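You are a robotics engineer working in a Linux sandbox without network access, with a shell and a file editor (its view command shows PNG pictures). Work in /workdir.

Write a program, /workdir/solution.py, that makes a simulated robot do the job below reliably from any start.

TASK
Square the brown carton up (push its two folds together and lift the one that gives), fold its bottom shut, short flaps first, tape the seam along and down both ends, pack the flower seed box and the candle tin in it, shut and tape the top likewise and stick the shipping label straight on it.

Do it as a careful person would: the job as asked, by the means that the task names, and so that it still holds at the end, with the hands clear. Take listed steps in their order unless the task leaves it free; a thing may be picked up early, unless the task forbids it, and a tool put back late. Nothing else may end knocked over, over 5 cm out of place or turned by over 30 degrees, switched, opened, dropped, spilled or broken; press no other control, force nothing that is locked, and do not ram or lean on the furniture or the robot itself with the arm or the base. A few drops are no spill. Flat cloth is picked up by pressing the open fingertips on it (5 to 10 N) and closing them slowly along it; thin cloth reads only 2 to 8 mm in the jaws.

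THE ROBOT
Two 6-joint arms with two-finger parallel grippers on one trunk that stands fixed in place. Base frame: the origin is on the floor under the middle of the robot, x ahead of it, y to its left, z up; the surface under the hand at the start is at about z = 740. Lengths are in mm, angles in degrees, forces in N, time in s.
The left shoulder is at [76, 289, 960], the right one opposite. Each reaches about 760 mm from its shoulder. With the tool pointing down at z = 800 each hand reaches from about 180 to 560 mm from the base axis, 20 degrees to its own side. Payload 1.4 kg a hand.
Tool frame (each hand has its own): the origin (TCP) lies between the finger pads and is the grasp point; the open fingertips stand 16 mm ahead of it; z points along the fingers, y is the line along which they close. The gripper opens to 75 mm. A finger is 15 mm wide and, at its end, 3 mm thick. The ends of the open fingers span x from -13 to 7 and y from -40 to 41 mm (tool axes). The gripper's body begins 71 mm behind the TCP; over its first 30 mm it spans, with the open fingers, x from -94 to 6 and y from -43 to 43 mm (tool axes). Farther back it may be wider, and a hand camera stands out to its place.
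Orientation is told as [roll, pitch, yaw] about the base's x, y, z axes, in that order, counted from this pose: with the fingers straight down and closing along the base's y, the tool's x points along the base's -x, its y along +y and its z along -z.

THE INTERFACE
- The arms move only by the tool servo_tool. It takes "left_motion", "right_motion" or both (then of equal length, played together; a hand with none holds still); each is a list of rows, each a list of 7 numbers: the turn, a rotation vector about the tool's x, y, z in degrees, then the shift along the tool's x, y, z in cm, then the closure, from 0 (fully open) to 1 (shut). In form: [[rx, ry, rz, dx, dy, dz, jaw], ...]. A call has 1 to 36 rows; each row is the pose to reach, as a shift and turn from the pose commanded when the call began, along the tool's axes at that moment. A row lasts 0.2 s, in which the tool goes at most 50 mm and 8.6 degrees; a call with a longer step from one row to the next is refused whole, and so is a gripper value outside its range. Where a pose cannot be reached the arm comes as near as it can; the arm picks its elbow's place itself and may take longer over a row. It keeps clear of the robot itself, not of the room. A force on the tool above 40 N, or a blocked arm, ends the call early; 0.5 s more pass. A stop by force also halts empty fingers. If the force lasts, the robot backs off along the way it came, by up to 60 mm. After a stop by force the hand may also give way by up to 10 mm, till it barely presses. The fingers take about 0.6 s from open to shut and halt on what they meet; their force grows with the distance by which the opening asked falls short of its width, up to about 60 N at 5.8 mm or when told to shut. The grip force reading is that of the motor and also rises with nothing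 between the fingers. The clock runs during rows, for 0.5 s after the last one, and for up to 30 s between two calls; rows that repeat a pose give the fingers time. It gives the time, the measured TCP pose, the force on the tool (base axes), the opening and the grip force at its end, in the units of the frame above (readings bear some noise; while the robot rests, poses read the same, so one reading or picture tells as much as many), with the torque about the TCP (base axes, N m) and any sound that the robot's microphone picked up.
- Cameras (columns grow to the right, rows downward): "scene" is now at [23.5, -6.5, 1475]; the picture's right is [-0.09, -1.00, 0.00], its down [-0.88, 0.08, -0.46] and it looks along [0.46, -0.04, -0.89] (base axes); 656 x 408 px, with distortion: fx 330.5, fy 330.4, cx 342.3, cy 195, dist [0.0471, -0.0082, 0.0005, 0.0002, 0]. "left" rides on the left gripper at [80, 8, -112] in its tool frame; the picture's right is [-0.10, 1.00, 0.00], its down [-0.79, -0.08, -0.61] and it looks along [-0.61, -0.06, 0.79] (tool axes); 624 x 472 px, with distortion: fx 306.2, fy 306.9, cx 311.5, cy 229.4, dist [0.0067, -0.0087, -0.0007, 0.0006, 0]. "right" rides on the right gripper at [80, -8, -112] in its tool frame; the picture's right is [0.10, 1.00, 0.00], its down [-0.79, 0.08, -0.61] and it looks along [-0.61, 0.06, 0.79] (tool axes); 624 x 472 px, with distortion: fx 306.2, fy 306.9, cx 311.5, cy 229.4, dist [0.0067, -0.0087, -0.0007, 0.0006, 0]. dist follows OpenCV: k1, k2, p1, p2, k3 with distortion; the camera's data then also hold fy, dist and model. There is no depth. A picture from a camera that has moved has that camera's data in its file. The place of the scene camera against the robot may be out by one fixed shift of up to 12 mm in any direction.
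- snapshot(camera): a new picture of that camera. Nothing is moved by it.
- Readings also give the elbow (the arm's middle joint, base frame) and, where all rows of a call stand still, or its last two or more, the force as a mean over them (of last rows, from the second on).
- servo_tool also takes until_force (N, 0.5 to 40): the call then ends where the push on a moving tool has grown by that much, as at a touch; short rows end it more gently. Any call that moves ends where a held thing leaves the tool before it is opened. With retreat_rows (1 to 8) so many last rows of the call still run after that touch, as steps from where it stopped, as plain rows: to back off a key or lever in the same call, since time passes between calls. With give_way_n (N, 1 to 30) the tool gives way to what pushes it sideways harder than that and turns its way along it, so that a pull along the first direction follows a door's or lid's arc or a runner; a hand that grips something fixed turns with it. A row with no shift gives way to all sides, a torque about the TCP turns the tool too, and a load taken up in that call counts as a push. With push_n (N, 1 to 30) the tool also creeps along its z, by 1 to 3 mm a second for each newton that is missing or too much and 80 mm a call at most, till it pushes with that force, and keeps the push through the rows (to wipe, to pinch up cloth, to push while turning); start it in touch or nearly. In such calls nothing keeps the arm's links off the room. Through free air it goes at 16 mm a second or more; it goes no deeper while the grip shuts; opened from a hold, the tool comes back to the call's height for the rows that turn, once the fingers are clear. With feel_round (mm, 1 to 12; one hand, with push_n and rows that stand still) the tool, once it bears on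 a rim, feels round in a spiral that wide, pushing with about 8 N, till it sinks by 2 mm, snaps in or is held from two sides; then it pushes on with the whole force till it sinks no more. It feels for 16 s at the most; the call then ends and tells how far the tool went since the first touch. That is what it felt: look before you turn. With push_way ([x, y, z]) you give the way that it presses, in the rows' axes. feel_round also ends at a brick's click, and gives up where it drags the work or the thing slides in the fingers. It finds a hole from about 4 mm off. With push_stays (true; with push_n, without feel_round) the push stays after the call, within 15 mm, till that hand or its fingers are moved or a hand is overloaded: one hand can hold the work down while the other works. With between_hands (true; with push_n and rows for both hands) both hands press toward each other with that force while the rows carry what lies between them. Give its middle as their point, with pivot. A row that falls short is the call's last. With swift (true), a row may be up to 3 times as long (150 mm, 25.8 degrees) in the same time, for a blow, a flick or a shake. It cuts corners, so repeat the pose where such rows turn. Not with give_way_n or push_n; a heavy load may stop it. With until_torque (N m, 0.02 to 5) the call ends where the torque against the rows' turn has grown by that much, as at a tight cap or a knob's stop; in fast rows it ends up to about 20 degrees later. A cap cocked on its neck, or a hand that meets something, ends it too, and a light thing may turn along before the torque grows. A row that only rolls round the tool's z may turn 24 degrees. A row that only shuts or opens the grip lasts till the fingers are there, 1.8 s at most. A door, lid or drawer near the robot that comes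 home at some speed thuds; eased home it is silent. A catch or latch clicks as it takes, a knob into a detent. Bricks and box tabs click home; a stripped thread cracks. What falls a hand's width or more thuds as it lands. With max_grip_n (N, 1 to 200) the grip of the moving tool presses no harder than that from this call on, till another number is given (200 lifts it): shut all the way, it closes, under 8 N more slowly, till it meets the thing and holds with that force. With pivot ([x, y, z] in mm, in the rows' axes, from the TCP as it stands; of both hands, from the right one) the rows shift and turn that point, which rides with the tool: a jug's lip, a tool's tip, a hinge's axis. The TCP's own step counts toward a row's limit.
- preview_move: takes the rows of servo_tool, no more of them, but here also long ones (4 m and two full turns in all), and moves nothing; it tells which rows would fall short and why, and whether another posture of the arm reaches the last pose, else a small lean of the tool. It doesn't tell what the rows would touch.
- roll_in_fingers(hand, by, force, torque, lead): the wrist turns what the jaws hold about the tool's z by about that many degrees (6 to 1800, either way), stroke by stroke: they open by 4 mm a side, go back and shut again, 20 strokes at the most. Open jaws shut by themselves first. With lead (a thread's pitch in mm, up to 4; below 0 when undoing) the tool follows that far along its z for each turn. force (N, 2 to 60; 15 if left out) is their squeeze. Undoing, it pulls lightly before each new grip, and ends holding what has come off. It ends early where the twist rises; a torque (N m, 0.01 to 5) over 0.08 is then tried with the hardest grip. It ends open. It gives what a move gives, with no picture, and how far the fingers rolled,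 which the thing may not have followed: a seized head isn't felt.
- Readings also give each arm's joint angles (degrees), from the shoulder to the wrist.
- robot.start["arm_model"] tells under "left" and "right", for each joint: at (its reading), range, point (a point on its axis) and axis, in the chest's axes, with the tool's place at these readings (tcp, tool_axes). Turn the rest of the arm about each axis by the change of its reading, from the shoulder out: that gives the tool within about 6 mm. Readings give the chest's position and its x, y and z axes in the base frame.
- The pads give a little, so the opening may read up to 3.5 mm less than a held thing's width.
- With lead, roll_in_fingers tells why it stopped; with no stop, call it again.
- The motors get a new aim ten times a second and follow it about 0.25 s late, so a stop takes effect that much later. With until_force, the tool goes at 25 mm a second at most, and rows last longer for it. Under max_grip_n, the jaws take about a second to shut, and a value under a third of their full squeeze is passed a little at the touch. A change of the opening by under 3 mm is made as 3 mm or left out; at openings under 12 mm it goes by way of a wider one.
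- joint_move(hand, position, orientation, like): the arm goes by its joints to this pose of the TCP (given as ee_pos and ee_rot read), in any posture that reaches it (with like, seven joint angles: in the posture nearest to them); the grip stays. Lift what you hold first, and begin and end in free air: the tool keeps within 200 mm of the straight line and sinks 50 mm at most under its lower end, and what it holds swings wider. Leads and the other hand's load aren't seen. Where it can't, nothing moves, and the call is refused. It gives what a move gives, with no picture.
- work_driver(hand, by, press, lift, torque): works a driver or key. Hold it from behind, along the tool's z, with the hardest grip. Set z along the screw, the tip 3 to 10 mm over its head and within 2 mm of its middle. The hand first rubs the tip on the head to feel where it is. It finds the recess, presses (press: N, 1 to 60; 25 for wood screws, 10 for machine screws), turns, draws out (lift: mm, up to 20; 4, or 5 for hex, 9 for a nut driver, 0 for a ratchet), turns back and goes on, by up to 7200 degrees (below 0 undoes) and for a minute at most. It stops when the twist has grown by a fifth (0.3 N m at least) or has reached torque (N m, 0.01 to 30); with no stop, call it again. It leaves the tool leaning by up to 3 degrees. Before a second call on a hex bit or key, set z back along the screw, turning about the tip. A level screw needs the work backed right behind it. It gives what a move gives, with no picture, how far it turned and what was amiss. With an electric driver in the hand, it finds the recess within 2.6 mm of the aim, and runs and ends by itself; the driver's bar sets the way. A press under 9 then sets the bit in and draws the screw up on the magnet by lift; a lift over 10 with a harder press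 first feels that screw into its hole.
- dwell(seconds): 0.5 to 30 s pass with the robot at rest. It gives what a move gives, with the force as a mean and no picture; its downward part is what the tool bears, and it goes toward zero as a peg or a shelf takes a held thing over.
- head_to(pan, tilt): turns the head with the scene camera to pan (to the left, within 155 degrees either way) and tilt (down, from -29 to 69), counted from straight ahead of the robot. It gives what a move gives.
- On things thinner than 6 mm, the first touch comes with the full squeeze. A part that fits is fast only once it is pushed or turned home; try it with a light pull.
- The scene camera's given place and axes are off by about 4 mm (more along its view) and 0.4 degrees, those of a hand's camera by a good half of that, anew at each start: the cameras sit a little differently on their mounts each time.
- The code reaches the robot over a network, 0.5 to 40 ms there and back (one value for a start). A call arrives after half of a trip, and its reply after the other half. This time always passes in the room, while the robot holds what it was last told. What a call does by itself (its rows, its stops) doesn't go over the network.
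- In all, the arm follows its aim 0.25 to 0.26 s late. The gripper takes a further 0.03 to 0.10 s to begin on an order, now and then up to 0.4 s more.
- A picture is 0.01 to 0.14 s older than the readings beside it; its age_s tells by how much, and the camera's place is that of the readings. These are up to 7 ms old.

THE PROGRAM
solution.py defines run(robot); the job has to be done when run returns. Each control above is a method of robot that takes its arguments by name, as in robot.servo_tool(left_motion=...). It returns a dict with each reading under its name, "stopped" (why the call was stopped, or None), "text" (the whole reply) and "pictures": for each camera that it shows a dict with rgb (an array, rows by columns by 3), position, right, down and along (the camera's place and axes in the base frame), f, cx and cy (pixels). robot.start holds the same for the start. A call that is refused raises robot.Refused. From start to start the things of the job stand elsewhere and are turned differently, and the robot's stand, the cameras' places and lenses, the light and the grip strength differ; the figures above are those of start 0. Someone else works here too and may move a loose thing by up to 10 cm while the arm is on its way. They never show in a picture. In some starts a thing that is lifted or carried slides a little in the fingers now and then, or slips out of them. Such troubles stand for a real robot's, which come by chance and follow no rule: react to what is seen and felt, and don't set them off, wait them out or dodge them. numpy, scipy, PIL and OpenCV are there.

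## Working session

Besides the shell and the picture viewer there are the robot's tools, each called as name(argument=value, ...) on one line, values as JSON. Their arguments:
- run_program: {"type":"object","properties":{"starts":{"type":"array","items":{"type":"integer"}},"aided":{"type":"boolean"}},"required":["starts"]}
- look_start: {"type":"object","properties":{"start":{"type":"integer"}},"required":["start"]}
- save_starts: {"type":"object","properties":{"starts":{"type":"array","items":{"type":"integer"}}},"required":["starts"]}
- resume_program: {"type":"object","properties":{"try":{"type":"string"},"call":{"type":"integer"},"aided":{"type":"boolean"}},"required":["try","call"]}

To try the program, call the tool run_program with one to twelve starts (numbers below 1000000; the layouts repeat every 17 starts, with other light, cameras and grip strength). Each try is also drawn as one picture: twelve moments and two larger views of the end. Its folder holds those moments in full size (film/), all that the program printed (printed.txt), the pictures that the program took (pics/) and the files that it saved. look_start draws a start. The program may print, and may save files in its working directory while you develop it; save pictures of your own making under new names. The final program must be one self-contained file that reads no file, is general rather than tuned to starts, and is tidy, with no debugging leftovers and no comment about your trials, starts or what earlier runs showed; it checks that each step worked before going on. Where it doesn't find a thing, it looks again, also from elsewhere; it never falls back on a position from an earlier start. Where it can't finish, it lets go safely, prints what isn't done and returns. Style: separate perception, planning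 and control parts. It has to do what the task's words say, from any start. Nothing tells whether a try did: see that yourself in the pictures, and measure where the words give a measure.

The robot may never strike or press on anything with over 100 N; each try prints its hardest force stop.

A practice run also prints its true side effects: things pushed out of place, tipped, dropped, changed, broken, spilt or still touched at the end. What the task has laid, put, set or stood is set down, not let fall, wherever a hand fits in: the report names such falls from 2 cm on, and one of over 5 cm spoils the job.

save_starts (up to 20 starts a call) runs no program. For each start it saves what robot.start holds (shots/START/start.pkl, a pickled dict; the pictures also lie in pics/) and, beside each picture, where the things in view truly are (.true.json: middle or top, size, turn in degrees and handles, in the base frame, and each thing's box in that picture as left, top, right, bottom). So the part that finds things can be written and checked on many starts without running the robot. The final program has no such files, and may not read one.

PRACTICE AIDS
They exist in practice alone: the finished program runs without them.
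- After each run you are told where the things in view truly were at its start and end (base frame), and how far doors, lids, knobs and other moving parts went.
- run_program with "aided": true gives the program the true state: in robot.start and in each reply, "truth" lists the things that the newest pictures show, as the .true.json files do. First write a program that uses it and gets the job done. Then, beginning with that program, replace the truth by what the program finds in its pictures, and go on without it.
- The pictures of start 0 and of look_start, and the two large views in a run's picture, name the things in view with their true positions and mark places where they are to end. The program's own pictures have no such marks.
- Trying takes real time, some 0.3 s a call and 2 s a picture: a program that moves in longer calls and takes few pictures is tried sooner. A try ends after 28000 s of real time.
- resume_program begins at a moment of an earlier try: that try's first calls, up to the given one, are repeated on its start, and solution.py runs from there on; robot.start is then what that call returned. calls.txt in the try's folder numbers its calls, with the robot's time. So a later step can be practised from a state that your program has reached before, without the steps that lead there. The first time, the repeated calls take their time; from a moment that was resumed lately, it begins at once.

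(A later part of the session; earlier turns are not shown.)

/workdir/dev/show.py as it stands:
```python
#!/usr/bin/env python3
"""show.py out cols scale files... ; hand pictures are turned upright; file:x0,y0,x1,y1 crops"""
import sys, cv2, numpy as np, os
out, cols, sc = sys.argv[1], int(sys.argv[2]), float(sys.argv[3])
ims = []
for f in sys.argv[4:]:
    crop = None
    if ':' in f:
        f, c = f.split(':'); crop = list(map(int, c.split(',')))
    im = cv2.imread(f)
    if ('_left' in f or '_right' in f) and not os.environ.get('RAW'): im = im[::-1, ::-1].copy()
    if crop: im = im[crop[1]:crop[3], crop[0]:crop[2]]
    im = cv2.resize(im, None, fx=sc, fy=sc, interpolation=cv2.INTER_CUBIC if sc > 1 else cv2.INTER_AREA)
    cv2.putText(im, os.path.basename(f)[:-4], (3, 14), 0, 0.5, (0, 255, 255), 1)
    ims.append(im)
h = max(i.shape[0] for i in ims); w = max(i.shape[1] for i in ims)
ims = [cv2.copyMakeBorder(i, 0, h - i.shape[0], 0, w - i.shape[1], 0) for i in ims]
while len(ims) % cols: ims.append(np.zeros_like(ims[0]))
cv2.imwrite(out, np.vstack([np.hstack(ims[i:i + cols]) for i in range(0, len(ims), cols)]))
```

```bash
cd /workdir && sed -n 145,425p src/b_perception.py; grep -n "class Item" -A62 src/c_planning.py
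```

```text
def flat_shape():
    return dict(card=[corners((-110, -126, 0), (260, 126, 10))])


def lying_shape(corner=90.0):
    """The open tube on a long wall; the frame lies under that wall's middle, x along the tube."""
    s, c = sincos(corner)
    middle = pose((0, -SHORT / 2 * c, (SHORT * s + CARD) / 2), np.column_stack([-Y, Z, -X]))
    return dict(card=[apply(middle, solid) for solid in carton_solids(corner)])


def standing_shape(taped):
    """The carton with its tube upright, on open flaps or on its taped bottom; x along the seam."""
    def shape(corner=90.0, short=0.0, left=0.0, right=0.0):
        solids = carton_solids(corner, (short, left, short, right), (90,) * 4 if taped else (0,) * 4)
        return dict(card=[solid + (CLOSED_END if taped else LONG_TIP) * Z for solid in solids])
    return shape


def tumbled_shape():
    """The carton on an end wall, its open top toward -x; the frame lies under that wall's middle."""
    middle = pose((0, 0, (LONG + CARD) / 2), np.column_stack([Z, Y, -X]))
    return dict(card=[apply(middle, solid) for solid in carton_solids(90, (0,) * 4, (90,) * 4)])


def box_shape():
    """Its ends look green or not, as the light falls on them."""
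    ends = [corners((x, -21, 20), (x, 21, 40)) for x in (-42.5, 42.5)]
    return dict(thing=[corners((-42.5, -21, 0), (42.5, 21, 40))], green=[corners((-42.5, -21, 39), (42.5, 21, 40)), *ends])


def tin_shape():
    return dict(thing=[cylinder(0, 0, 27.5, 0, 42)], yellow=[cylinder(0, 0, 25, 41, 42)])


def spare_roll_shape():
    return dict(card=[cylinder(0, 0, 54.5, 0, 48)])


def printer_roll_shape():
    return dict(thing=[cylinder(0, 0, 50, 0, 80)], card=[cylinder(0, 0, 50, 79, 80)])


def gun_shape():
    """The tape gun on its side, x from the handle to the roller."""
    handle, roll = corners((-153, -27, 16), (-25, -6, 42)), cylinder(39, 8, 54.5, 5, 53)
    return dict(thing=[handle, roll, cylinder(*ROLLER[:2], 12, 2, 54)], card=[roll],
                green=[handle, cylinder(39, 8, 33, 53, 54)])


def handle_shape():
    return {kind: gun_shape()[kind][:1] for kind in ('thing', 'green')}


def turned_gun(R, roll_at):
    """Handle, roll, roller, side plate and loose tape of the gun, turned about the middle of its roll, which then is at that place."""
    plate = np.array([(x, y, z) for x, y in ((-40, -35), (-40, 21), (68, 16), (147, -59)) for z in (0, 2)], float)
    tape = np.array([(x + t, y, z) for x, y in ((83, 39), (150, -44)) for t in (0, 1) for z in (5, 53)], float)
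    return [apply(pose(roll_at, R) @ shift(-39, -8, -28), solid) for solid in (*gun_shape()['thing'], plate, tape)]


def flipped_gun_shape():
    """The tape gun turned over about its handle, so that its side plate is on top."""
    handle, roll, roller, plate, _ = turned_gun(rx(180), (39, -41, 28))
    return dict(thing=[handle, roll, roller, plate], green=[handle.clip(max=(-42, 99, 99))], grey=[plate], card=[roll[roll[:, 1] < -70]])


def standing_gun(R):
    handle, roll, roller, plate, tape = turned_gun(R, (31, -16.5, 56))
    return dict(thing=[handle, roll, roller, plate, tape], green=[handle], card=[roll, tape])


def gun_on_roll_shape():
    """The tape gun standing on its roll and the end of its handle, its side plate to the right."""
    return standing_gun(ry(-20.6) @ rx(-90))


def gun_on_roller_shape():
    """The tape gun standing on its roller and the end of its handle, its side plate to the left."""
    return standing_gun(ry(-7) @ rx(90))


def label_shape(height):
    return lambda: dict(pale=[corners((-57, -38, height), (57, 38, height))])


def feeder_shape():
    """The label on its feeder, in the label's frame; it overhangs toward -x."""
    return dict(pale=label_shape(FEEDER_TOP)()['pale'], thing=[corners((-33, -60, 0), (85, 60, FEEDER_TOP))],
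                dark=[corners((-30, side * 41, FEEDER_TOP), (85, side * 60, FEEDER_TOP)) for side in (-1, 1)])


class Match:
    """Scores a shape against a part of a picture."""

    def __init__(self, view, shape, frame, margin):
        self.view = view
        layers = shape()
        points = apply(frame, np.vstack([solid for solids in layers.values() for solid in solids]))
        px = view.project(np.vstack([points + margin * d for d in (X, -X, Y, -Y)]))
        size = vec(*view.warm.shape[::-1])
        self.low = np.clip(px.min(0), 0, size - 8)
        span = np.clip(px.max(0), self.low + 7, size - 1) - self.low
        self.zoom = min(4.0, 420 / span.max())
        warp = np.c_[self.zoom * np.eye(2), -self.zoom * self.low]
        size = tuple(int(n) for n in span * self.zoom)
        self.maps = {kind: cv2.warpAffine(view.maps[kind], warp, size) for kind in layers}

    def masks(self, layers, frame):
        for kind, solids in layers.items():
            mask = np.zeros(self.maps[kind].shape, np.uint8)
            px = (self.view.project(apply(frame, np.vstack(solids))) - self.low) * self.zoom * 16
            for outline in np.split(px.clip(-1e6, 1e6).astype(np.int32), np.cumsum([len(s) for s in solids[:-1]])):
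                cv2.fillConvexPoly(mask, cv2.convexHull(outline), 1, shift=4)
            yield self.maps[kind], mask

    def score(self, layers, frame):
        return sum(cv2.mean(image, mask)[0] * cv2.countNonZero(mask) for image, mask in self.masks(layers, frame))

    def share_seen(self, layers, frame):
        image, mask = next(self.masks(layers, frame))
        return np.count_nonzero(image[mask > 0]) / max(cv2.countNonZero(mask), 1)

    def quality(self, layers, frame):
        """Near 1 where the shape's first layer is filled and the picture shows no more of that kind round it."""
        inside, rims = [], []
        for image, mask in self.masks(layers, frame):
            rim = cv2.dilate(mask, np.ones((15, 15), np.uint8)) - cv2.dilate(mask, np.ones((5, 5), np.uint8))
            seen = (image != 0).astype(np.uint8)
            enough = cv2.countNonZero(mask & seen) > 0.3 * max(cv2.countNonZero(mask), 50)
            inside.append(cv2.mean(image, mask & seen)[0] if enough else -1)
            rims.append(cv2.mean(image, rim & seen)[0])
        return 0.5 * inside[0] + 0.2 * np.mean(inside) - 0.3 * rims[0]


class Seen:
    """A shape as it was found: its frame, its other parameters, how well it fits and how many pixels it explains."""

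    def __init__(self, frame, extra, quality, pixels=0.0):
        self.frame, self.extra, self.quality, self.pixels = frame, extra, quality, pixels


def refine(view, shape, frame, extra=(), spread=(), margin=40.0):
    """Fits a shape's place on the table, and its other parameters, from a guess nearby."""
    start, scale = np.r_[0.0, 0.0, 0.0, extra], np.r_[8.0, 8.0, 5.0, spread]
    match = Match(view, lambda: shape(*extra), frame, margin)
    fixed = shape(*extra)
    weight = 0.001 * max(match.score(fixed, frame), 1.0)

    def state(y):
        x = start + y * scale
        return shape(*x[3:]) if len(extra) else fixed, frame @ pose((x[0], x[1], 0), rz(x[2]))

    y = np.zeros(len(start))
    for width in (1.5, -0.5):
        y = minimize(lambda y: weight * (y[3:] @ y[3:]) - match.score(*state(y)), y, method='Nelder-Mead',
                     options=dict(initial_simplex=y + np.vstack([0 * y, width * np.eye(len(y))]),
                                  xatol=0.03, fatol=np.inf, maxfev=60 * len(y))).x
    return Seen(state(y)[1], (start + y * scale)[3:], match.quality(*state(y)), match.score(*state(y)) / match.zoom ** 2)


def refit(view, shape, frame, margin=40.0):
    """As refine, but keeps what a shape does not tell: the turn of the round tin, the place along a handle."""
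    seen = refine(view, shape, frame, margin=margin)
    x, y, yaw = place_of(inv(frame) @ seen.frame)
    seen.frame = frame @ pose((0 if shape is handle_shape else x, y, 0), rz(0 if shape is tin_shape else yaw))
    return seen


def probes(solids):
    """Points spread through convex solids."""
    points = []
    for solid in solids:
        outer = solid[::len(solid) // 8]
        between = (outer + np.roll(outer, 3, 0)) / 2
        points += [solid.mean(0) + share * (p - solid.mean(0)) for p, share in ((outer, 0.85), (outer, 0.45), (between, 0.8))]
    return np.vstack(points)


def promise(view, layers, frames):
    """A quick score of a shape in each of many frames."""
    return sum(view.read(kind, probes(solids) @ frames[:, :3, :3].transpose(0, 2, 1) + frames[:, None, :3, 3]).mean(1)
               for kind, solids in layers.items())


def search(view, shape, frames):
    """The best fit of a shape, starting from the most promising of these frames."""
    layers, frames = shape(), np.array(frames).reshape(-1, 4, 4)
    if not len(frames):
        return Seen(None, (), -1.0)
    tries = []
    for i in np.argsort(-promise(view, layers, frames))[:400]:
        if len(tries) < 3 and all(apart(frames[i], frame, 60) > 35 for frame in tries):
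            tries.append(frames[i])
    best = max((refine(view, shape, frame) for frame in tries), key=lambda seen: seen.quality)
    return refine(view, shape, best.frame)


def around(places, reach, step, yaws):
    """Frames on the table in a grid round each place."""
    k = np.arange(-reach, reach + 1, step)
    turns = [on_table(0, 0, yaw) for yaw in yaws]
    return [shift(p[0] + x, p[1] + y, 0) @ turn for p in places for x in k for y in k for turn in turns]


def find_carton(view, shape, near, yaws, extra, spread):
    """The opened carton near a frame; its outlines at different yaws are alike, so several are fitted."""
    layers = shape(*extra)
    match = Match(view, lambda: layers, near, 200)
    tries = []
    for yaw in yaws:
        frames = np.array(around([near[:3, 3]], 156, 12, [yaw]))
        tries.append(max(frames[np.argsort(-promise(view, layers, frames))[:15]], key=lambda frame: match.score(layers, frame)))
    tries = sorted(tries, key=lambda frame: -match.score(layers, frame))[:3]
    fits = [refine(view, shape, refine(view, lambda: layers, frame).frame, extra, spread) for frame in tries]
    best = max(fits, key=lambda seen: seen.pixels)
    return refine(view, shape, best.frame, best.extra, spread)


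def gap_darkness(view, frame, hinge, across):
    """At these places across the gap between the folded short flaps: near 1 where it is seen, near -1 where a long flap hides it."""
    def look(image, xs, ys):
        return sample(image, view.project(apply(frame, np.array(list(product(xs, ys, (hinge,))), float)))).reshape(len(xs), -1)

    grey = view.smooth.mean(-1)
    lit = np.median(look(grey, (-90, -75, -60, 60, 75, 90), range(-60, 61, 10)))
    dark = np.clip((0.6 - look(grey, range(-10, 31, 5), across) / lit) / 0.1, -1, 1)
    return np.maximum(dark, -look(view.maps['card'], range(-10, 31, 5), across)).mean(0)


def long_flap_angles(view, carton, taped):
    """How far the two long flaps lean in, by the carton's outline and by what they hide of the gap under them."""
    shape, frame, (corner, short) = standing_shape(taped), carton.frame, carton.extra[:2]
    match, angles, across = Match(view, shape, frame, 40), np.arange(-24.0, 91, 3), np.arange(-72.0, 73, 2)
    left = np.array([match.score(shape(corner, short, angle, 90), frame) for angle in angles])
    right = np.array([match.score(shape(corner, short, 90, angle), frame) for angle in angles])
    hinge = (CLOSED_END if taped else LONG_TIP) + LONG_HINGE
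    _, eye, above = apply(inv(frame), view.T[:3, 3]) - hinge * Z
    tip, rise = SHORT / 2 * (1 - np.sin(np.radians(angles))), SHORT / 2 * np.cos(np.radians(angles))
    edges = [eye + (side * tip - eye) * above / (above - rise) for side in (1, -1)]
    seen = (across < edges[0][:, None, None]) & (across > edges[1][None, :, None])
    score = (left[:, None] + right) / match.zoom ** 2 + 15 * seen @ gap_darkness(view, frame, hinge, across)
    return angles[list(np.unravel_index(score.argmax(), score.shape))]


def find_box(view):
    return search(view, box_shape, around(view.blobs('green', 40, 30), 8, 8, range(0, 180, 15)))


def find_tin(view):
    return search(view, tin_shape, around(view.blobs('yellow', 36, 22), 8, 8, [0]))


def find_gun(view):
    """The tape gun; its one other parameter is the shape that it shows, as it may have fallen any way up."""
    cores, handles = (around(view.blobs('green', height, 35), 6, 6, range(-180, 180, 6)) for height in (54, 35))
    fits = {gun_shape: search(view, gun_shape, [frame @ shift(-39, -8, 0) for frame in cores])}
    if fits[gun_shape].quality < 0.66:
        frames = [frame @ shift(x, 16.5, 0) for frame in handles for x in (97, 72)]
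        fits.update({shape: search(view, shape, frames) for shape in (flipped_gun_shape, gun_on_roll_shape, gun_on_roller_shape)})
    shape = max(fits, key=lambda shape: fits[shape].quality)
    return Seen(fits[shape].frame, (shape,), fits[shape].quality)


def find_spare_roll(view, low, high):
    places = [p for p in view.blobs('card', 24, 30) if np.all(p[:2] > low) and np.all(p[:2] < high)]
    return search(view, spare_roll_shape, around(places, 30, 10, [0]))


def find_printer_roll(view):
    return search(view, printer_roll_shape, around([p for p in view.blobs('pale', 30, 20) if p[1] > 150], 60, 10, [0]))


def find_feeder(view):
    yaws = range(-60, 61, 12)
    guesses = around(view.blobs('dark', 60, 40), 60, 10, yaws) + around(view.blobs('pale', FEEDER_TOP, 40), 20, 10, yaws)
    return search(view, feeder_shape, guesses)


529:class Item:
530-    """A thing to be packed: how it is found and held, and its way into the carton."""
531-
532-    def __init__(self, name, shape, find, size, headings, force, off_middle, way):
533-        self.name, self.shape, self.find, self.size = name, shape, find, size
534-        self.headings, self.force, self.off_middle, self.way = headings, force, off_middle, way
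535-        self.lean = way[-1][3]
536-        self.frame, self.packed, self.tried = None, False, []
537-
538-    def block(self):
539-        return Block(self.frame, (-self.size[0] / 2, -self.size[1] / 2, 0), (self.size[0] / 2, self.size[1] / 2, self.size[2]))
540-
541-    def grips(self, leans, rolls):
542-        """Grips in the thing's frame, with their lean and roll."""
543-        return [(reach_in(spin(heading), self.off_middle, 0, 32, lean, roll), lean, roll)
544-                for heading, lean, roll in product(self.headings, leans, rolls)]
545-
546-    def failures_with(self, grip):
547-        return sum(apart(self.frame @ grip, other) < 45 for other in self.tried)
548-
549-    def balls(self):
550-        reach = (self.size[0] - self.size[1]) / 2
551-        return np.array([(x, 0, 21, self.size[1] / 2 + 6) for x in (-reach, 0, reach)])
552-
553-
554-def make_items():
555-    """Both go side by side into the carton's middle, where the short flaps can be bent down past them."""
556-    box = [(14, 15, 240, 28, 4), (14, 18, 170, 16, 8), (14, 24, 125, 10, 12), (16, 33, 85, 8, 18), (17, 42, 43, 8, 19)]
557-    tin = [(14, -5, 240, 26, 0), (14, -10, 170, 16, -1), (15, -15, 120, 11, -4), (17, -18, 85, 9, -6), (17, -18, 39, 8, -6)]
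558-    return [Item('flower seed box', box_shape, find_box, (85, 42, 40), (0, 180), 12, 19, box),
559-            Item('candle tin', tin_shape, find_tin, (55, 55, 42), range(0, 360, 15), 15, 0, tin)]
560-
561-
562-def above(grip):
563-    """The pose from which a grip is made; the hand's camera sees the whole thing from there."""
564-    return grip @ shift(0, 0, -78 / math.sqrt(-grip[2, 2]))
565-
566-
567-LABEL_STYLES = list(product((1, -1), (0, 12, -12, 24, -24)))
568-PEEL = ((-5, 10), (-15, 20), (-30, 40), (-45, 70), (-50, 130))
569-
570-
571-def label_pose(frame, x, z, pitch, style):
572-    """A hand that closes up and down, at a point of a frame under the label's near edge."""
573-    camera_side, swing = style
574-    return frame @ pose((x, 0, z), ry(pitch) @ rz(swing) @ aim(X, camera_side * Y))
575-
576-
577-def label_spot(carton, hand):
578-    """Where the label's middle is to be: on this hand's half of the carton's top."""
579-    return facing(carton, 0) @ shift(0, 25 * SIDE[hand], SHUT_TOP[True])
580-
581-
582-def dab_poses(arm, label, obstacles):
583-    """A fingertip on each of the points at which the label is pressed down, and the arm's comfort there."""
584-    points = ((35, 0), (10, 0), (-15, 0), (-42, 22), (-42, -22), (45, -22), (45, 22))
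585-    options = np.array([[fingertip(label, (*p, 0), dipped(-70 * SIDE[arm.name], pitch)) for p in points] for pitch in (62, 55, 48)])
586-    best, ease = best_of(arm, shift(0, 0, 40) @ options, (0, 1, 2), 0, obstacles)
587-    return options[best], ease
588-
589-
590-def plan_label(arms, feeder, carton, obstacles):
591-    """The comfort, the hand and its style with which the label is best taken and laid."""
```

```bash
cd /workdir && R=runs/150_start214/pics; python3 dev/show.py tmp/a.png 3 3 $R/104_scene.png:190,190,330,310 $R/141_scene.png:190,190,330,310 $R/175_scene.png:190,190,330,310; python3 dev/show.py tmp/b.png 2 1 $R/119_left.png $R/156_left.png; sed -n 95,142p runs/150_start214/calls.txt | grep -v preview
```

```text
95 135.2 s servo_tool
96 136.2 s dwell
97 136.3 s snapshot
99 137.4 s servo_tool
101 138.2 s servo_tool
102 139.2 s dwell
103 139.2 s snapshot
105 140.4 s servo_tool
107 141.3 s servo_tool
109 144.6 s servo_tool
111 146.5 s servo_tool
113 151.6 s servo_tool
114 152.3 s joint_move
116 154.2 s servo_tool
118 155.6 s servo_tool
120 157.3 s servo_tool
122 159.8 s servo_tool
123 159.8 s snapshot
125 163.6 s servo_tool
127 164.3 s servo_tool
129 165.1 s servo_tool
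130 166.1 s dwell
131 166.1 s snapshot
133 167.4 s servo_tool
135 168.3 s servo_tool
136 169.3 s dwell
137 169.3 s snapshot
139 170.7 s servo_tool
141 171.6 s servo_tool
```

View /workdir/tmp/a.png

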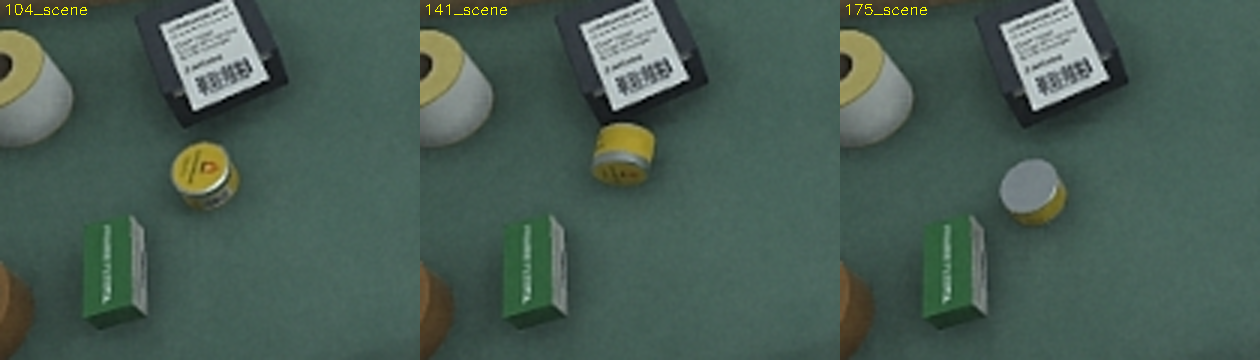

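View /workdir/tmp/b.png

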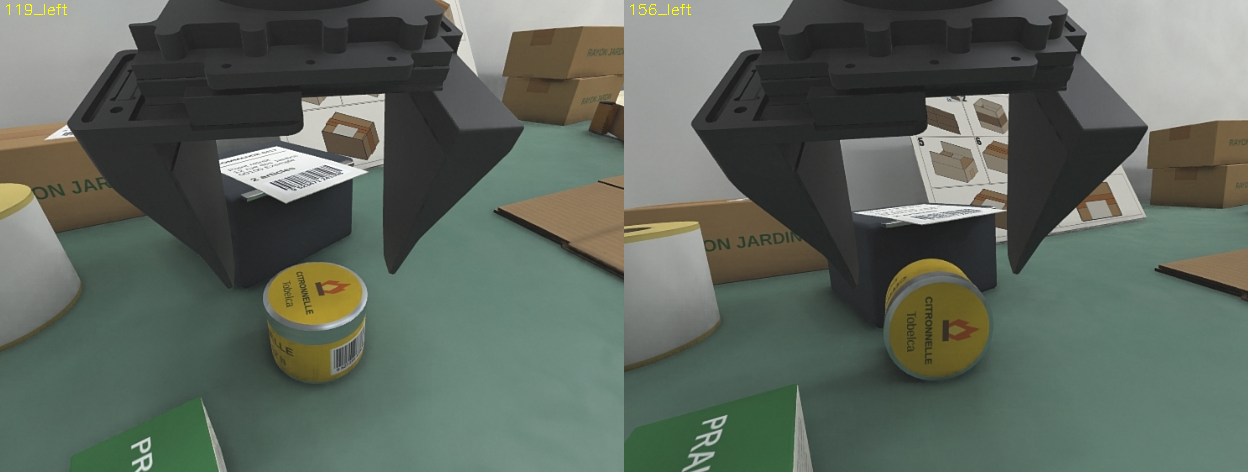

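View /workdir/runs/150_start217/film.png

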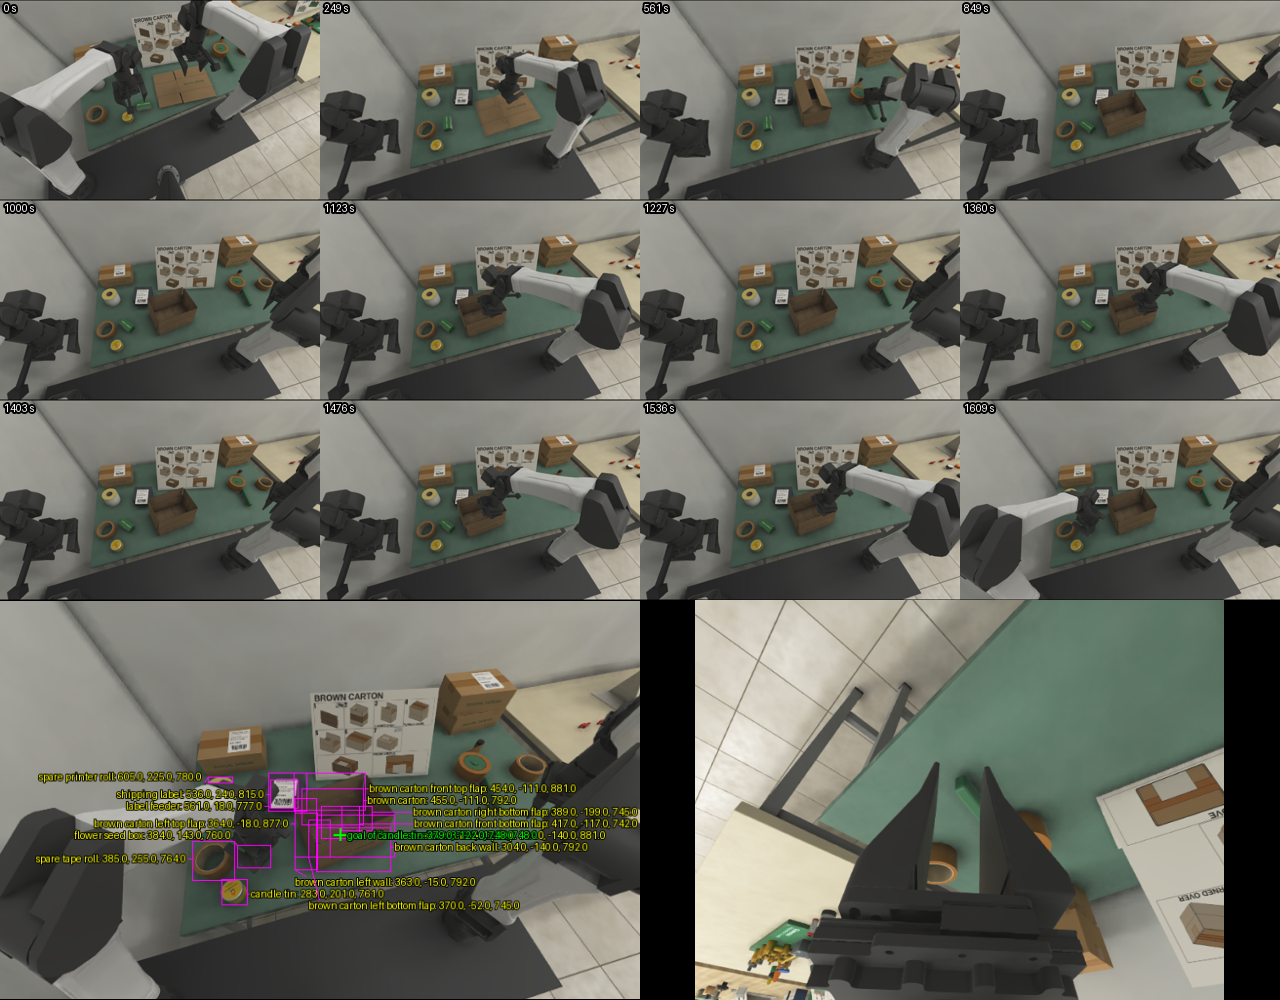

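View /workdir/runs/150_start220/film.png

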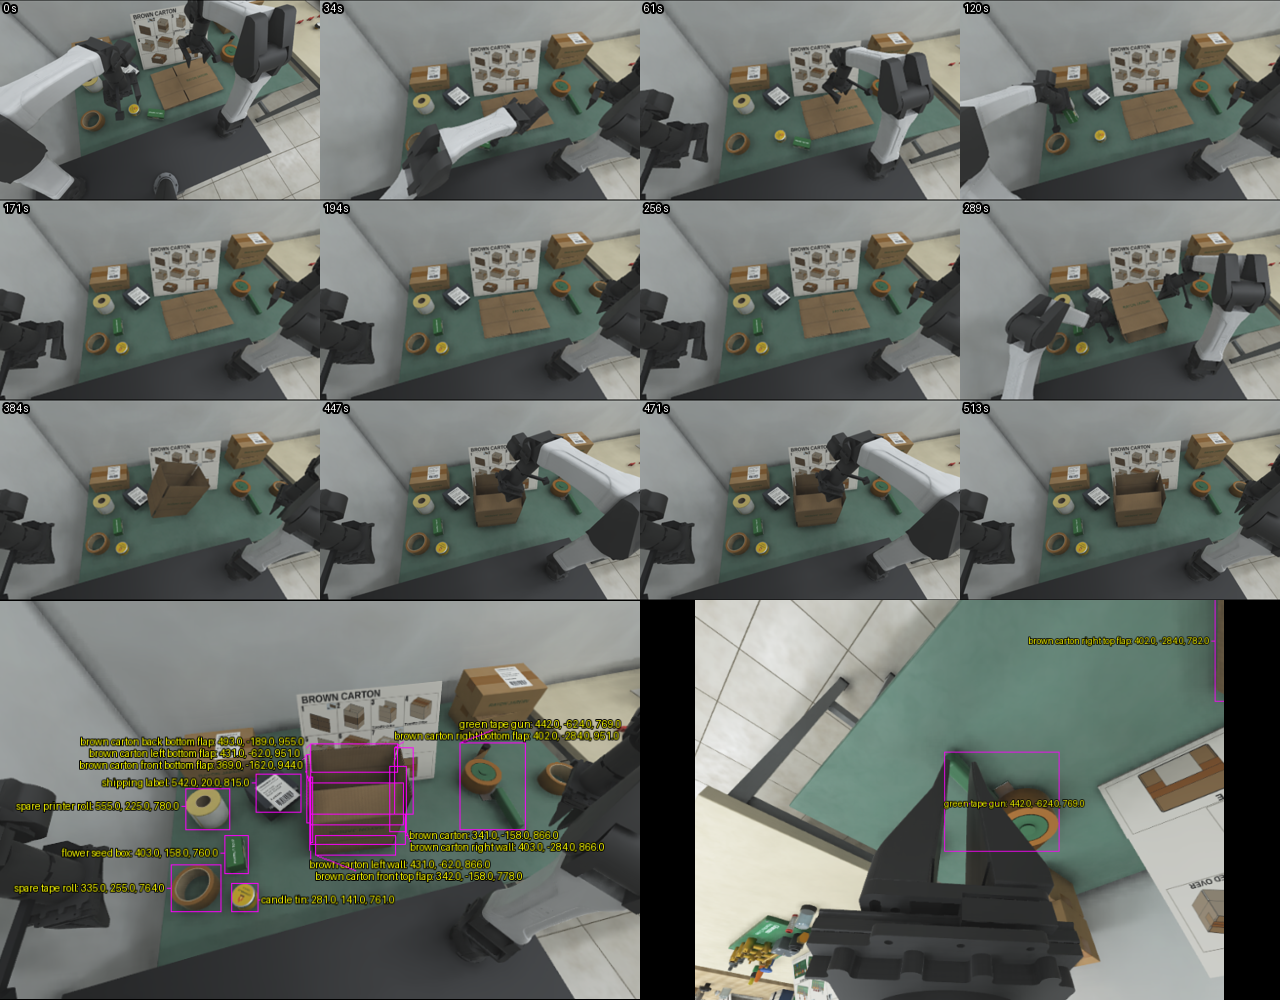

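```bash
cd /workdir && sed -n 600,654p src/c_planning.py; cat dev/off.py; cat dev/mk.sh; cat dev/x_sync0.py dev/x_peek.py 2>/dev/null || ls dev
```

```text
        pinning = dab_poses(arms[OTHER[hand]], label_spot(carton, hand), obstacles)[1]
        plans += [(min(e, pinning, 12) - 0.1 * abs(style[1]) + SIDE[hand], hand, style) for e, style in zip(ease, LABEL_STYLES)]
    return max(plans)


def choose_place(arms, table, obstacles, preferred, nearer, yaws, footprint, key_poses):
    """The place on the table where the carton has room and both arms reach what is to be done there."""
    steps = np.array(list(product(range(-nearer, 61, 10), range(-80, 81, 10), yaws)), float)
    frames = np.array([on_table(*(preferred + step)) for step in steps])
    points = np.einsum('fij,nj->fni', frames[:, :3, :3], footprint) + frames[:, None, :3, 3]
    edge = table.from_edge(points)
    inland = np.where(table.room(points) < edge - 6, table.room(points), 99)
    worth = 2 * np.minimum(inland - 22, 0).min(1) + 40 * (np.mean(edge > 0, 1) - 1) - np.linalg.norm(steps * (0.05, 0.04, 0.1), axis=1)
    worth += 4 * np.min([obstacle.distance(points + FEEDER_TOP * Z).min(1) - 14 for obstacle in obstacles], 0).clip(max=0)
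    for hand, poses, balls in key_poses:
        ease = comfort(arms[hand], frames[:, None] @ np.array(poses), balls, obstacles).min(1)
        worth += np.minimum(ease, 8) + 3 * np.minimum(ease, 3)
    return frames[worth.argmax()]


def patch(low, high):
    """Points on the table that fill a rectangle."""
    xs, ys = (np.linspace(a, b, int((b - a) / 25) + 2) for a, b in zip(low, high))
    return np.array([(x, y, 0) for x in xs for y in ys])


class Places:
    """Where the carton is to be for each piece of work."""

    def __init__(self, arms, table, obstacles, items):
        def choose(preferred, yaws, footprint, *key_poses, nearer=60):
            return choose_place(arms, table, obstacles, vec(*preferred), nearer, yaws, footprint, key_poses)

        def folding(yaw, short, upright):
            fold = Folding(spin(yaw), short, upright)
            return [(hand, [spin(-yaw) @ T for T in fold.key_poses(hand)], hand_balls(30)) for hand in HANDS]

        def taping(upright):
            poses = taping_key_poses(BASE, upright)
            return [('left', poses['left'], hand_balls(OPENING)), ('right', poses['right'], GUN_IN_HAND)]

        carton = patch((-115, -80), (115, 80))
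        lifting = [lift_pose(BASE, 280, 0), arc_pose(BASE, 90, 143), arc_pose(BASE, 137, 143)]
        self.flat = choose((405, -115, -90), range(-20, 21, 5), np.vstack([patch((-112, -127), (262, 127)), patch((-150, -20), (295, 20))]),
                           ('right', lifting, hand_balls(7)), ('left', [stop_pose(BASE, -150, 3, (40, 15, -10))], hand_balls(0)), nearer=10)
        self.bottom_across = choose((400, -125, -90), (0,), carton, *folding(-90, True, False))
        self.bottom_along = choose((410, -130, 0), (0,), carton, *folding(0, False, False), *taping(False),
                                   *[(hand, [pads(BASE, *p)[hand] for p in TUMBLE], hand_balls(OPENING)) for hand in HANDS])
        self.top_across = choose((385, -70, -90), (-8, 0, 8), carton, *folding(-90, True, True),
                                 ('left', [reach_in(BASE, *p) for item in items for p in item.way], hand_balls(50)))
        self.top_along = choose((420, -110, 0), range(0, 21, 4), carton, *folding(0, False, True), *taping(True))
        self.aside = choose((360, -20, 0), (0,), carton)
        self.busy_to = max(self.flat[1, 3] + 250, self.top_across[1, 3] + 185)


import pickle, json, glob, sys, os, time
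for f in sorted(glob.glob('/workdir/src/[a-e]_*.py')): exec(compile(open(f).read(), f, 'exec'))
exec(open('/workdir/dev/model.py').read())
np.set_printoptions(precision=1,suppress=True,linewidth=170)
M={h:ArmModel(MODEL[h],vec(0.1,0,960.1)) for h in HANDS}
_b=open('/workdir/dev/base.py').read(); exec(_b[_b.index('def loadpic'):])
def draw(v,items,zoom=1,box=None):
    im=cv2.resize(v.rgb,None,fx=zoom,fy=zoom,interpolation=cv2.INTER_CUBIC)
    for layers,frame in items:
        for kind,solids in layers.items():
            m=np.zeros(im.shape[:2],np.uint8)
            for s in solids: cv2.fillConvexPoly(m,cv2.convexHull((((v.project(apply(frame,s))+.5)*zoom-.5)*16).astype(np.int32)),1,shift=4)
            im[(m-cv2.erode(m,np.ones((3,3),np.uint8),borderValue=1))>0]=dict(card=(255,0,0),thing=(0,0,255),green=(255,255,0)).get(kind,(255,0,255))
    if box is not None: im=im[int(box[1]*zoom):int(box[3]*zoom),int(box[0]*zoom):int(box[2]*zoom)]
    return im.copy()
def crop(v,layers,frame,size=330,pad=12):
    p=v.project(apply(frame,np.vstack([s for ss in layers.values() for s in ss]))); c=(p.min(0)+p.max(0))/2; r=np.ptp(p,axis=0).max()/2+pad
    lo=np.maximum(c-r,0); return draw(v,[(layers,frame)],size/2/r,(*lo,*(lo+2*r)))
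class _Un(pickle.Unpickler):
    def persistent_load(s, n): return None if n in ('robot', 'None') else globals()[n]
def loadjob(f):
    j = _Un(open('/workdir/runs/' + f, 'rb')).load()[2]
    if 'poster' in j.__dict__ and j.poster is not None: j.backdrop = poster_blocks(j.poster)
    return j
def sceneview(job, f):
    v = View(loadpic('/workdir/runs/' + f), 'scene'); v.T = job.rig.calibration.camera(v); return v
def calviews(run):
    """batches of (views, true flat carton frame) of a run"""
    import re
    job = loadjob(run + '/state0.pkl'); d = f'/workdir/runs/{run}/pics/'
    mount = {h: inv(job.rig.arm[h].reading) @ View(loadpic(d + f'000_{h}.png'), h).told for h in HANDS}
    fs = sorted(glob.glob(d + '*.png'), key=lambda f: int(os.path.basename(f).split('_')[0]))[3:]
    kinds = ''.join(os.path.basename(f).split('_')[1][0] for f in fs); out = []
    truths = []
    for l in open(f'/workdir/runs/{run}/log.txt'):
        m = re.search(r'c\[(-?\d+), (-?\d+), \d+\] y(-?\d+)', l)
        if m: last = [float(x) for x in m.groups()]
        if ' add ' in l: truths.append(last)
    for m, t in zip(re.finditer('l{3,}r{3,}s', kinds), truths):
        vs = []
        for f in fs[m.start():m.end()]:
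            n = os.path.basename(f)[:-4].split('_')[1]; v = View(loadpic(f), n)
            if n != 'scene': v.tool = v.told @ inv(mount[n])
            vs.append(v)
        out.append((vs[-1:] + vs[:-1], on_table(*t)))
    return job, out
def picat(run, call):
    """file of the last picture taken up to that call"""
    n = sum(1 for l in open(f'/workdir/runs/{run}/calls.txt') if l.split()[0].isdigit() and int(l.split()[0]) <= call and 'snapshot' in l)
    fs = sorted(glob.glob(f'/workdir/runs/{run}/pics/*.png'), key=lambda f: int(os.path.basename(f).split('_')[0]))
    total = sum('snapshot' in l for l in open(f'/workdir/runs/{run}/calls.txt'))
    return fs[len(fs) - 1 - (total - n)][len('/workdir/runs/'):]
def handview(job, run, call):
    f = picat(run, call); n = os.path.basename(f)[:-4].split('_')[1]; v = View(loadpic('/workdir/runs/' + f), n)
    if n != 'scene':
        j0 = loadjob(run + '/state0.pkl')
        v.tool = v.told @ inv(inv(j0.rig.arm[n].reading) @ View(loadpic(f'/workdir/runs/{run}/pics/000_{n}.png'), n).told)
    v.T = job.rig.calibration.camera(v); return v
#!/bin/bash
# mk.sh last verbose_steps(comma list) [resume pkl] [extra.py] | mk.sh final
cd /workdir
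if [ "$1" = final ]; then cat src/[a-e]_*.py > solution.py; else
(cat src/[a-e]_*.py; echo "LAST, VERBOSE, RESUME = $1, [$2], '/workdir/runs/$3'"; cat dev/wrap.py $4) > solution.py; fi
python3 -m py_compile solution.py; python3 -m pyflakes solution.py 2>/dev/null | head
def fixup(job):
    job.rig.take(job.rig.robot.start); job.view = None
    for h in HANDS: job.rig.resync(h, False); job.rig.arm[h].gap = job.rig.arm[h].width
def fixup(job):
    s = job.rig.robot.start; job.rig.take(s)
    a = job.rig.left
    print('pose', a.pose[:3, 3], a.pose[:3, 2] * 100, 'F', s['left_force'], 'q', s['left_joint angles'], 'lo', a.told.lo, 'hi', a.told.hi)
    job.rig.look(); job.rig.look('left')
    raise SystemExit
```

```bash
cd /workdir && R=runs/150_start220; ls $R/pics | grep png | tail -22 | tr '\n' ' '; ls $R/film; awk '$2>325 && $2<430' $R/calls.txt | grep -v preview; F=($(ls $R/pics/*scene.png | tail -16 | head -6)); python3 dev/show.py tmp/a.png 3 2 $(for f in ${F[@]}; do echo $f:250,70,470,290; done)
```

```text
194_left.png 198_left.png 205_right.png 209_right.png 214_right.png 218_right.png 222_right.png 226_scene.png 236_scene.png 278_scene.png 300_scene.png 315_scene.png 335_scene.png 344_scene.png 355_scene.png 362_scene.png 373_scene.png 380_scene.png 391_scene.png 394_scene.png 405_scene.png 414_scene.png 00_0s.png
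01_34s.png
02_61s.png
03_120s.png
04_171s.png
05_194s.png
06_256s.png
07_289s.png
08_384s.png
09_447s.png
10_471s.png
11_513s.png
251 334.2 s servo_tool
253 335.1 s servo_tool
255 335.9 s servo_tool
257 336.6 s servo_tool
259 337.3 s servo_tool
261 338.6 s servo_tool
263 339.4 s servo_tool
264 340.1 s joint_move
267 348.1 s servo_tool
268 348.1 s snapshot
270 356.1 s servo_tool
272 357.3 s servo_tool
274 358.0 s servo_tool
275 358.7 s joint_move
277 359.4 s servo_tool
279 360.2 s servo_tool
280 360.9 s joint_move
281 360.9 s snapshot
283 362.5 s servo_tool
285 366.6 s servo_tool
287 372.0 s servo_tool
289 373.5 s servo_tool
291 375.0 s servo_tool
293 376.1 s servo_tool
295 383.5 s servo_tool
296 384.5 s dwell
297 385.2 s joint_move
299 386.5 s servo_tool
300 386.5 s snapshot
302 395.3 s servo_tool
304 396.1 s servo_tool
306 396.8 s servo_tool
308 397.5 s servo_tool
309 397.5 s snapshot
311 398.9 s servo_tool
313 402.6 s servo_tool
315 403.9 s servo_tool
317 405.6 s servo_tool
319 413.6 s servo_tool
320 413.6 s snapshot
322 421.3 s servo_tool
324 422.0 s servo_tool
326 422.7 s servo_tool
327 422.7 s snapshot
329 424.1 s servo_tool
331 427.2 s servo_tool
333 428.6 s servo_tool
```

View /workdir/tmp/a.png

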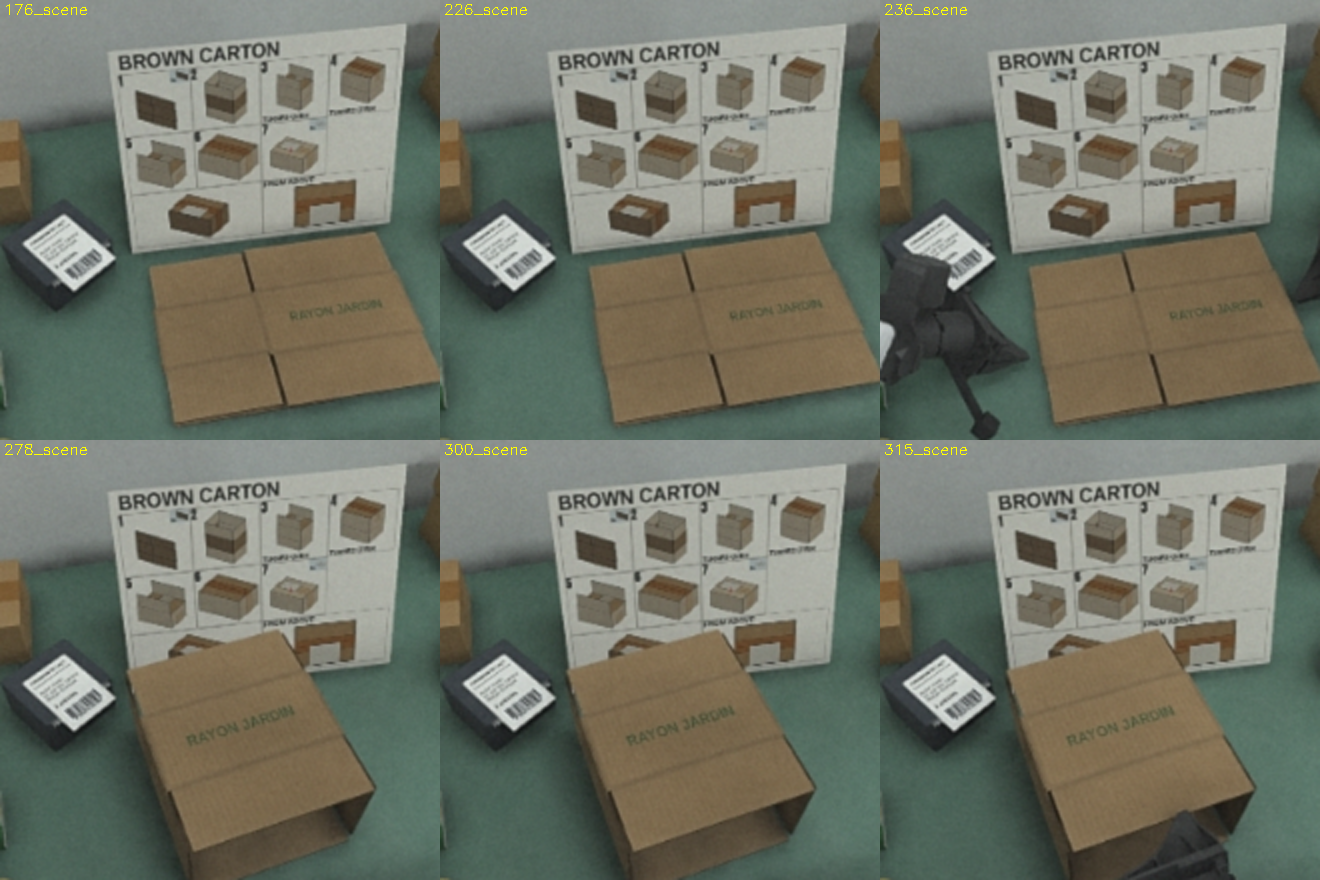

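```bash
cd /workdir && grep -n "^def \|^class " src/c_planning.py | tr '\n' ';'; echo; awk '/^def flap_ready/,/^def gun_pose|^GUN_GRIP/' src/c_planning.py | head -215
```

```text
8:def hand_balls(gap):;20:def arm_balls(model, q, balls):;31:def arm_solids(model, q, gap, carried, own):;45:class Block:;57:class OtherArm:;76:def poster_blocks(frame):;82:def wall_block(edge):;87:def feeder_blocks(frame):;91:def roll_blocks(frame, height=55):;95:def overhang_block(feeder):;100:def gun_blocks(frame):;104:def carton_block(frame, height):;108:def carton_room(frames, obstacles):;115:def self_room(model, q):;126:def clearances(arm, q, balls, obstacles):;132:def comfort(arm, poses, balls, obstacles):;139:def best_of(arm, options, costs, gap, obstacles, enough=10.0):;146:def find_route(arm, q0, q1, balls, obstacles, margin):;181:def rows_along(model, way, step, turn):;199:def dipped(heading, pitch, roll=0.0):;204:def fingertip(frame, point, R):;209:def pad(frame, point, R, y):;214:def heading_from(arm, point):;218:def viewing_poses(arm, target, obstacles, count, distances=(250, 400)):;238:def drag_pose(arm, flat, spot, height, pitch):;243:def plan_drag(arms, start, goal, obstacles):;258:def stop_pose(flat, u, z, style):;265:def plan_stop(arm, flat, obstacles):;273:def free_lean(style):;279:def lift_pose(flat, u, z, tilt=45.0):;285:def arc_pose(flat, angle, radius, out=5.0):;291:def flap_ready(frame, height, lift, depth=96.0):;296:class Tipping:;310:class Folding:;364:def flap_grips(upright, leans):;375:def carton_way(start, goal, obstacles):;384:def away_from(carton, thing, obstacles):;392:def flap_ease(arm, poses, obstacles):;396:def off_flap(arm, grip, obstacles):;401:def plan_lead(arms, start, place, grips, tall, obstacles):;415:def pads(carton, x, z, tilt, out=0.0):;432:def carried_balls(grip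, balls):;440:def gun_pose(carton, grip, x, z, slope, y=0.0):;447:def slid_grip(grip, aside):;454:def rolling_way(*points):;465:def rolling_place(arm, gun, obstacles):;478:def plan_topple(arms, gun, side, obstacles):;493:def straddle_pose(carton, hold, x, y, z):;498:def plan_slide(arms, start, goal, top, obstacles):;512:def top_slope(x):;516:def taping_key_poses(carton, upright):;524:def reach_in(frame, u, v, z, lean, roll):;529:class Item:;554:def make_items():;562:def above(grip):;571:def label_pose(frame, x, z, pitch, style):;577:def label_spot(carton, hand):;582:def dab_poses(arm, label, obstacles):;590:def plan_label(arms, feeder, carton, obstacles):;605:def choose_place(arms, table, obstacles, preferred, nearer, yaws, footprint, key_poses):;620:def patch(low, high):;626:class Places:;
def flap_ready(frame, height, lift, depth=96.0):
    """The right hand before the upper flap of a carton whose open end faces the robot."""
    return frame @ pose((-51 - depth, 0, height + lift), ry(24) @ aim(X, -Y))


class Tipping:
    """Tips a carton whose open end faces the robot onto its far end, by the upper flap."""

    def __init__(self, frame, goal, far, height):
        self.frame, self.far, self.height = frame, far, height
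        self.end = goal @ shift(-far - height / 2, 0, 0)

    def at(self, share):
        frame = blend(self.frame, self.end, share)
        hinge = apply(frame @ pose((self.far, 0, 0), ry(90 * share)), (-51 - self.far, 0, self.height))
        R = frame[:3, :3] @ ry(24 + 61 * share)
        return pose(hinge - 51 * R @ X + np.interp(share, (0, 0.3, 0.6), (0, 2, 22)) * Z, R @ aim(X, -Y))


class Folding:
    """Two facing flaps and a finger's pad at each; the frame's y runs across their hinges.

    A hand's role is to push its flap over, to back the carton at the foot of its flap, or to hold its flap down.
    """

    def __init__(self, carton, short, upright, leans=(0, 0)):
        self.short, self.leans, self.roles = short, dict(zip(HANDS, leans)), dict.fromkeys(HANDS, 'push')
        self.frame = facing(carton @ spin(90 if short else 0), 0)
        self.half = 110.0 if short else 75.0
        self.hinge = (CLOSED_END if upright else LONG_TIP) + (SHORT_HINGE if short else LONG_HINGE)
        self.marks = (0, 20, 35, 50, 65, *((90, 115, 140, 158) if short else (88,)))

    def angle(self, hand, mark):
        """A flap that leans to begin with keeps ahead of the mark."""
        return mark + np.interp(mark, (0, self.marks[-1]), (self.leans[hand], 0))

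    def touch(self, hand, mark):
        """The flap's angle, the pad's distance from the hinge, the hand's outward lean and pitch, and the jaws' opening."""
        if self.roles[hand] == 'back':
            return self.leans[hand] + 2 * min(mark, 0), 25, 12, 58, 42
        if self.roles[hand] == 'hold':
            return 89, 43, 33, 71, 10
        angle = self.angle(hand, mark)
        lean = np.interp(angle, (0, 80, 110, 150), (12, 28, 25, 3))
        if self.short:
            return angle, np.interp(angle, (35, 75), (54, 48)), lean, 70, np.interp(angle, (90, 125), (42, 10))
        return angle, np.interp(angle, (35, 80), (58, 45)), lean, 58, np.interp(angle, (68, 105), (42, 10))

    def gap(self, hand, mark):
        return self.touch(hand, mark)[-1]

    def at(self, hand, mark):
        side, (angle, radius, lean, pitch, gap) = SIDE[hand], self.touch(hand, mark)
        s, c = sincos(angle)
        across = self.half - radius * s + 4 * c - np.interp(angle, (90, 150), (0, 3))
        return pad(self.frame, (-8, side * across, self.hinge + radius * c + 4 * s), rx(-side * lean) @ dipped(0, pitch), side * gap / 2)

    def way(self, hand, mark):
        return self.frame[:3, :3] @ rx(SIDE[hand] * self.angle(hand, mark)) @ (-SIDE[hand] * Y)

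    def balanced(self, pushes):
        """Adds the push with which a hand that backs or holds keeps the carton in place."""
        against = -sum(pushes.values()) @ self.frame[:3, 1] * self.frame[:3, 1]
        helping = dict(back=0.85 * against, hold=0.75 * against - 12 * Z)
        return {hand: pushes[hand] if hand in pushes else helping[role] for hand, role in self.roles.items()}

    def ready(self, hand):
        return shift(0, 0, 35) @ self.at(hand, -15)

    def key_poses(self, hand):
        return [self.ready(hand)] + [self.at(hand, mark) for mark in np.linspace(-12, self.marks[-1], 6)]


def flap_grips(upright, leans):
    """Grips from above on the standing long flaps, in the carton's frame."""
    hinge = (CLOSED_END if upright else LONG_TIP) + LONG_HINGE
    return [pose((0, side * SHORT / 2, hinge), rx(side * lean)) @ pose((0, 0, 56), dipped(heading, pitch))
            for (side, lean), heading, pitch in product(zip((1, -1), leans), (0, 180), (60, 70, 80, 90)) if lean <= STANDING]


STANDING = 20.0
OFF_FLAP = np.array([pose((0, 0, -38), rx(a) @ ry(b)) @ shift(0, 0, -16) for a, b in ((0, 0), (14, 0), (-14, 0), (0, 20), (0, -20))])


def carton_way(start, goal, obstacles):
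    """Frames that take the standing carton from one frame to another, in a bow if something stands in the way."""
    straight = [start, *line(start, goal, 10, 4.5)]
    shares = np.sin(np.linspace(0, math.pi, len(straight)))
    bows = sorted(product((0, -20, -40), (0, -25, 25, -50, 50)), key=np.linalg.norm)
    ways = [[shift(share * x, share * y, 0) @ frame for share, frame in zip(shares, straight)] for x, y in bows]
    return np.array(max(ways, key=lambda way: round(min(carton_room(way, obstacles), 18))))


def away_from(carton, thing, obstacles):
    """A place to the side for the standing carton, at which a hand has room at a thing that is now next to it."""
    def worth(frame):
        return min(carton_room([frame], [thing]), 110) + 10 * min(carton_room([frame], obstacles) - 15, 0) - 0.1 * apart(frame, carton)

    return max((shift(0, y, 0) @ carton for y in range(-120, 121, 20)), key=worth)


def flap_ease(arm, poses, obstacles):
    return comfort(arm, poses, hand_balls(35), obstacles)


def off_flap(arm, grip, obstacles):
    """The pose from which a flap is taken, and to which it is left."""
    return grip @ OFF_FLAP[flap_ease(arm, grip @ OFF_FLAP, obstacles).clip(max=12).argmax()]


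def plan_lead(arms, start, place, grips, tall, obstacles):
    """The hand, its grip on a flap and the way by which the carton is best led to a place."""
    turn, plans = wrap(yaw_of(place) - yaw_of(start), 180), []
    for angle in [a for a in (turn, turn - math.copysign(180, turn)) if abs(a) < 120]:
        way = carton_way(start, pose(place[:3, 3], start[:3, :3] @ rz(angle)), obstacles)
        cramped = min(carton_room(way, obstacles) - 12, 0)
        poses = way @ np.array(grips)[:, None]
        for hand, arm in arms.items():
            ends = flap_ease(arm, poses[:, [0, -1], None] @ OFF_FLAP, tall).max(2)
            ease = np.c_[flap_ease(arm, poses, tall), ends].min(1)
            plans.append((ease.max() + cramped, hand, grips[ease.argmax()], way))
    return max(plans, key=lambda plan: plan[0])[1:]


def pads(carton, x, z, tilt, out=0.0):
    """A pad of each hand on a long wall; the other fingers pass before the near end."""
    pitch = ry(np.interp(tilt, (35, 80), (42, 82)))
    return {hand: pad(carton, (x, side * (78.3 + out), z), pitch @ rz(-side * 42) @ aim(X, -Z), side * OPENING / 2)
            for hand, side in SIDE.items()}


TUMBLE = ((-88, 115, 35), (-88, 140, 38), (-88, 180, 48), (-88, 220, 62), (-80, 245, 75), (-20, 235, 80), (25, 210, 80), (25, 197, 80))

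GUN_GRIP = pose((-52, -16.5, 22), dipped(0, 55))
```

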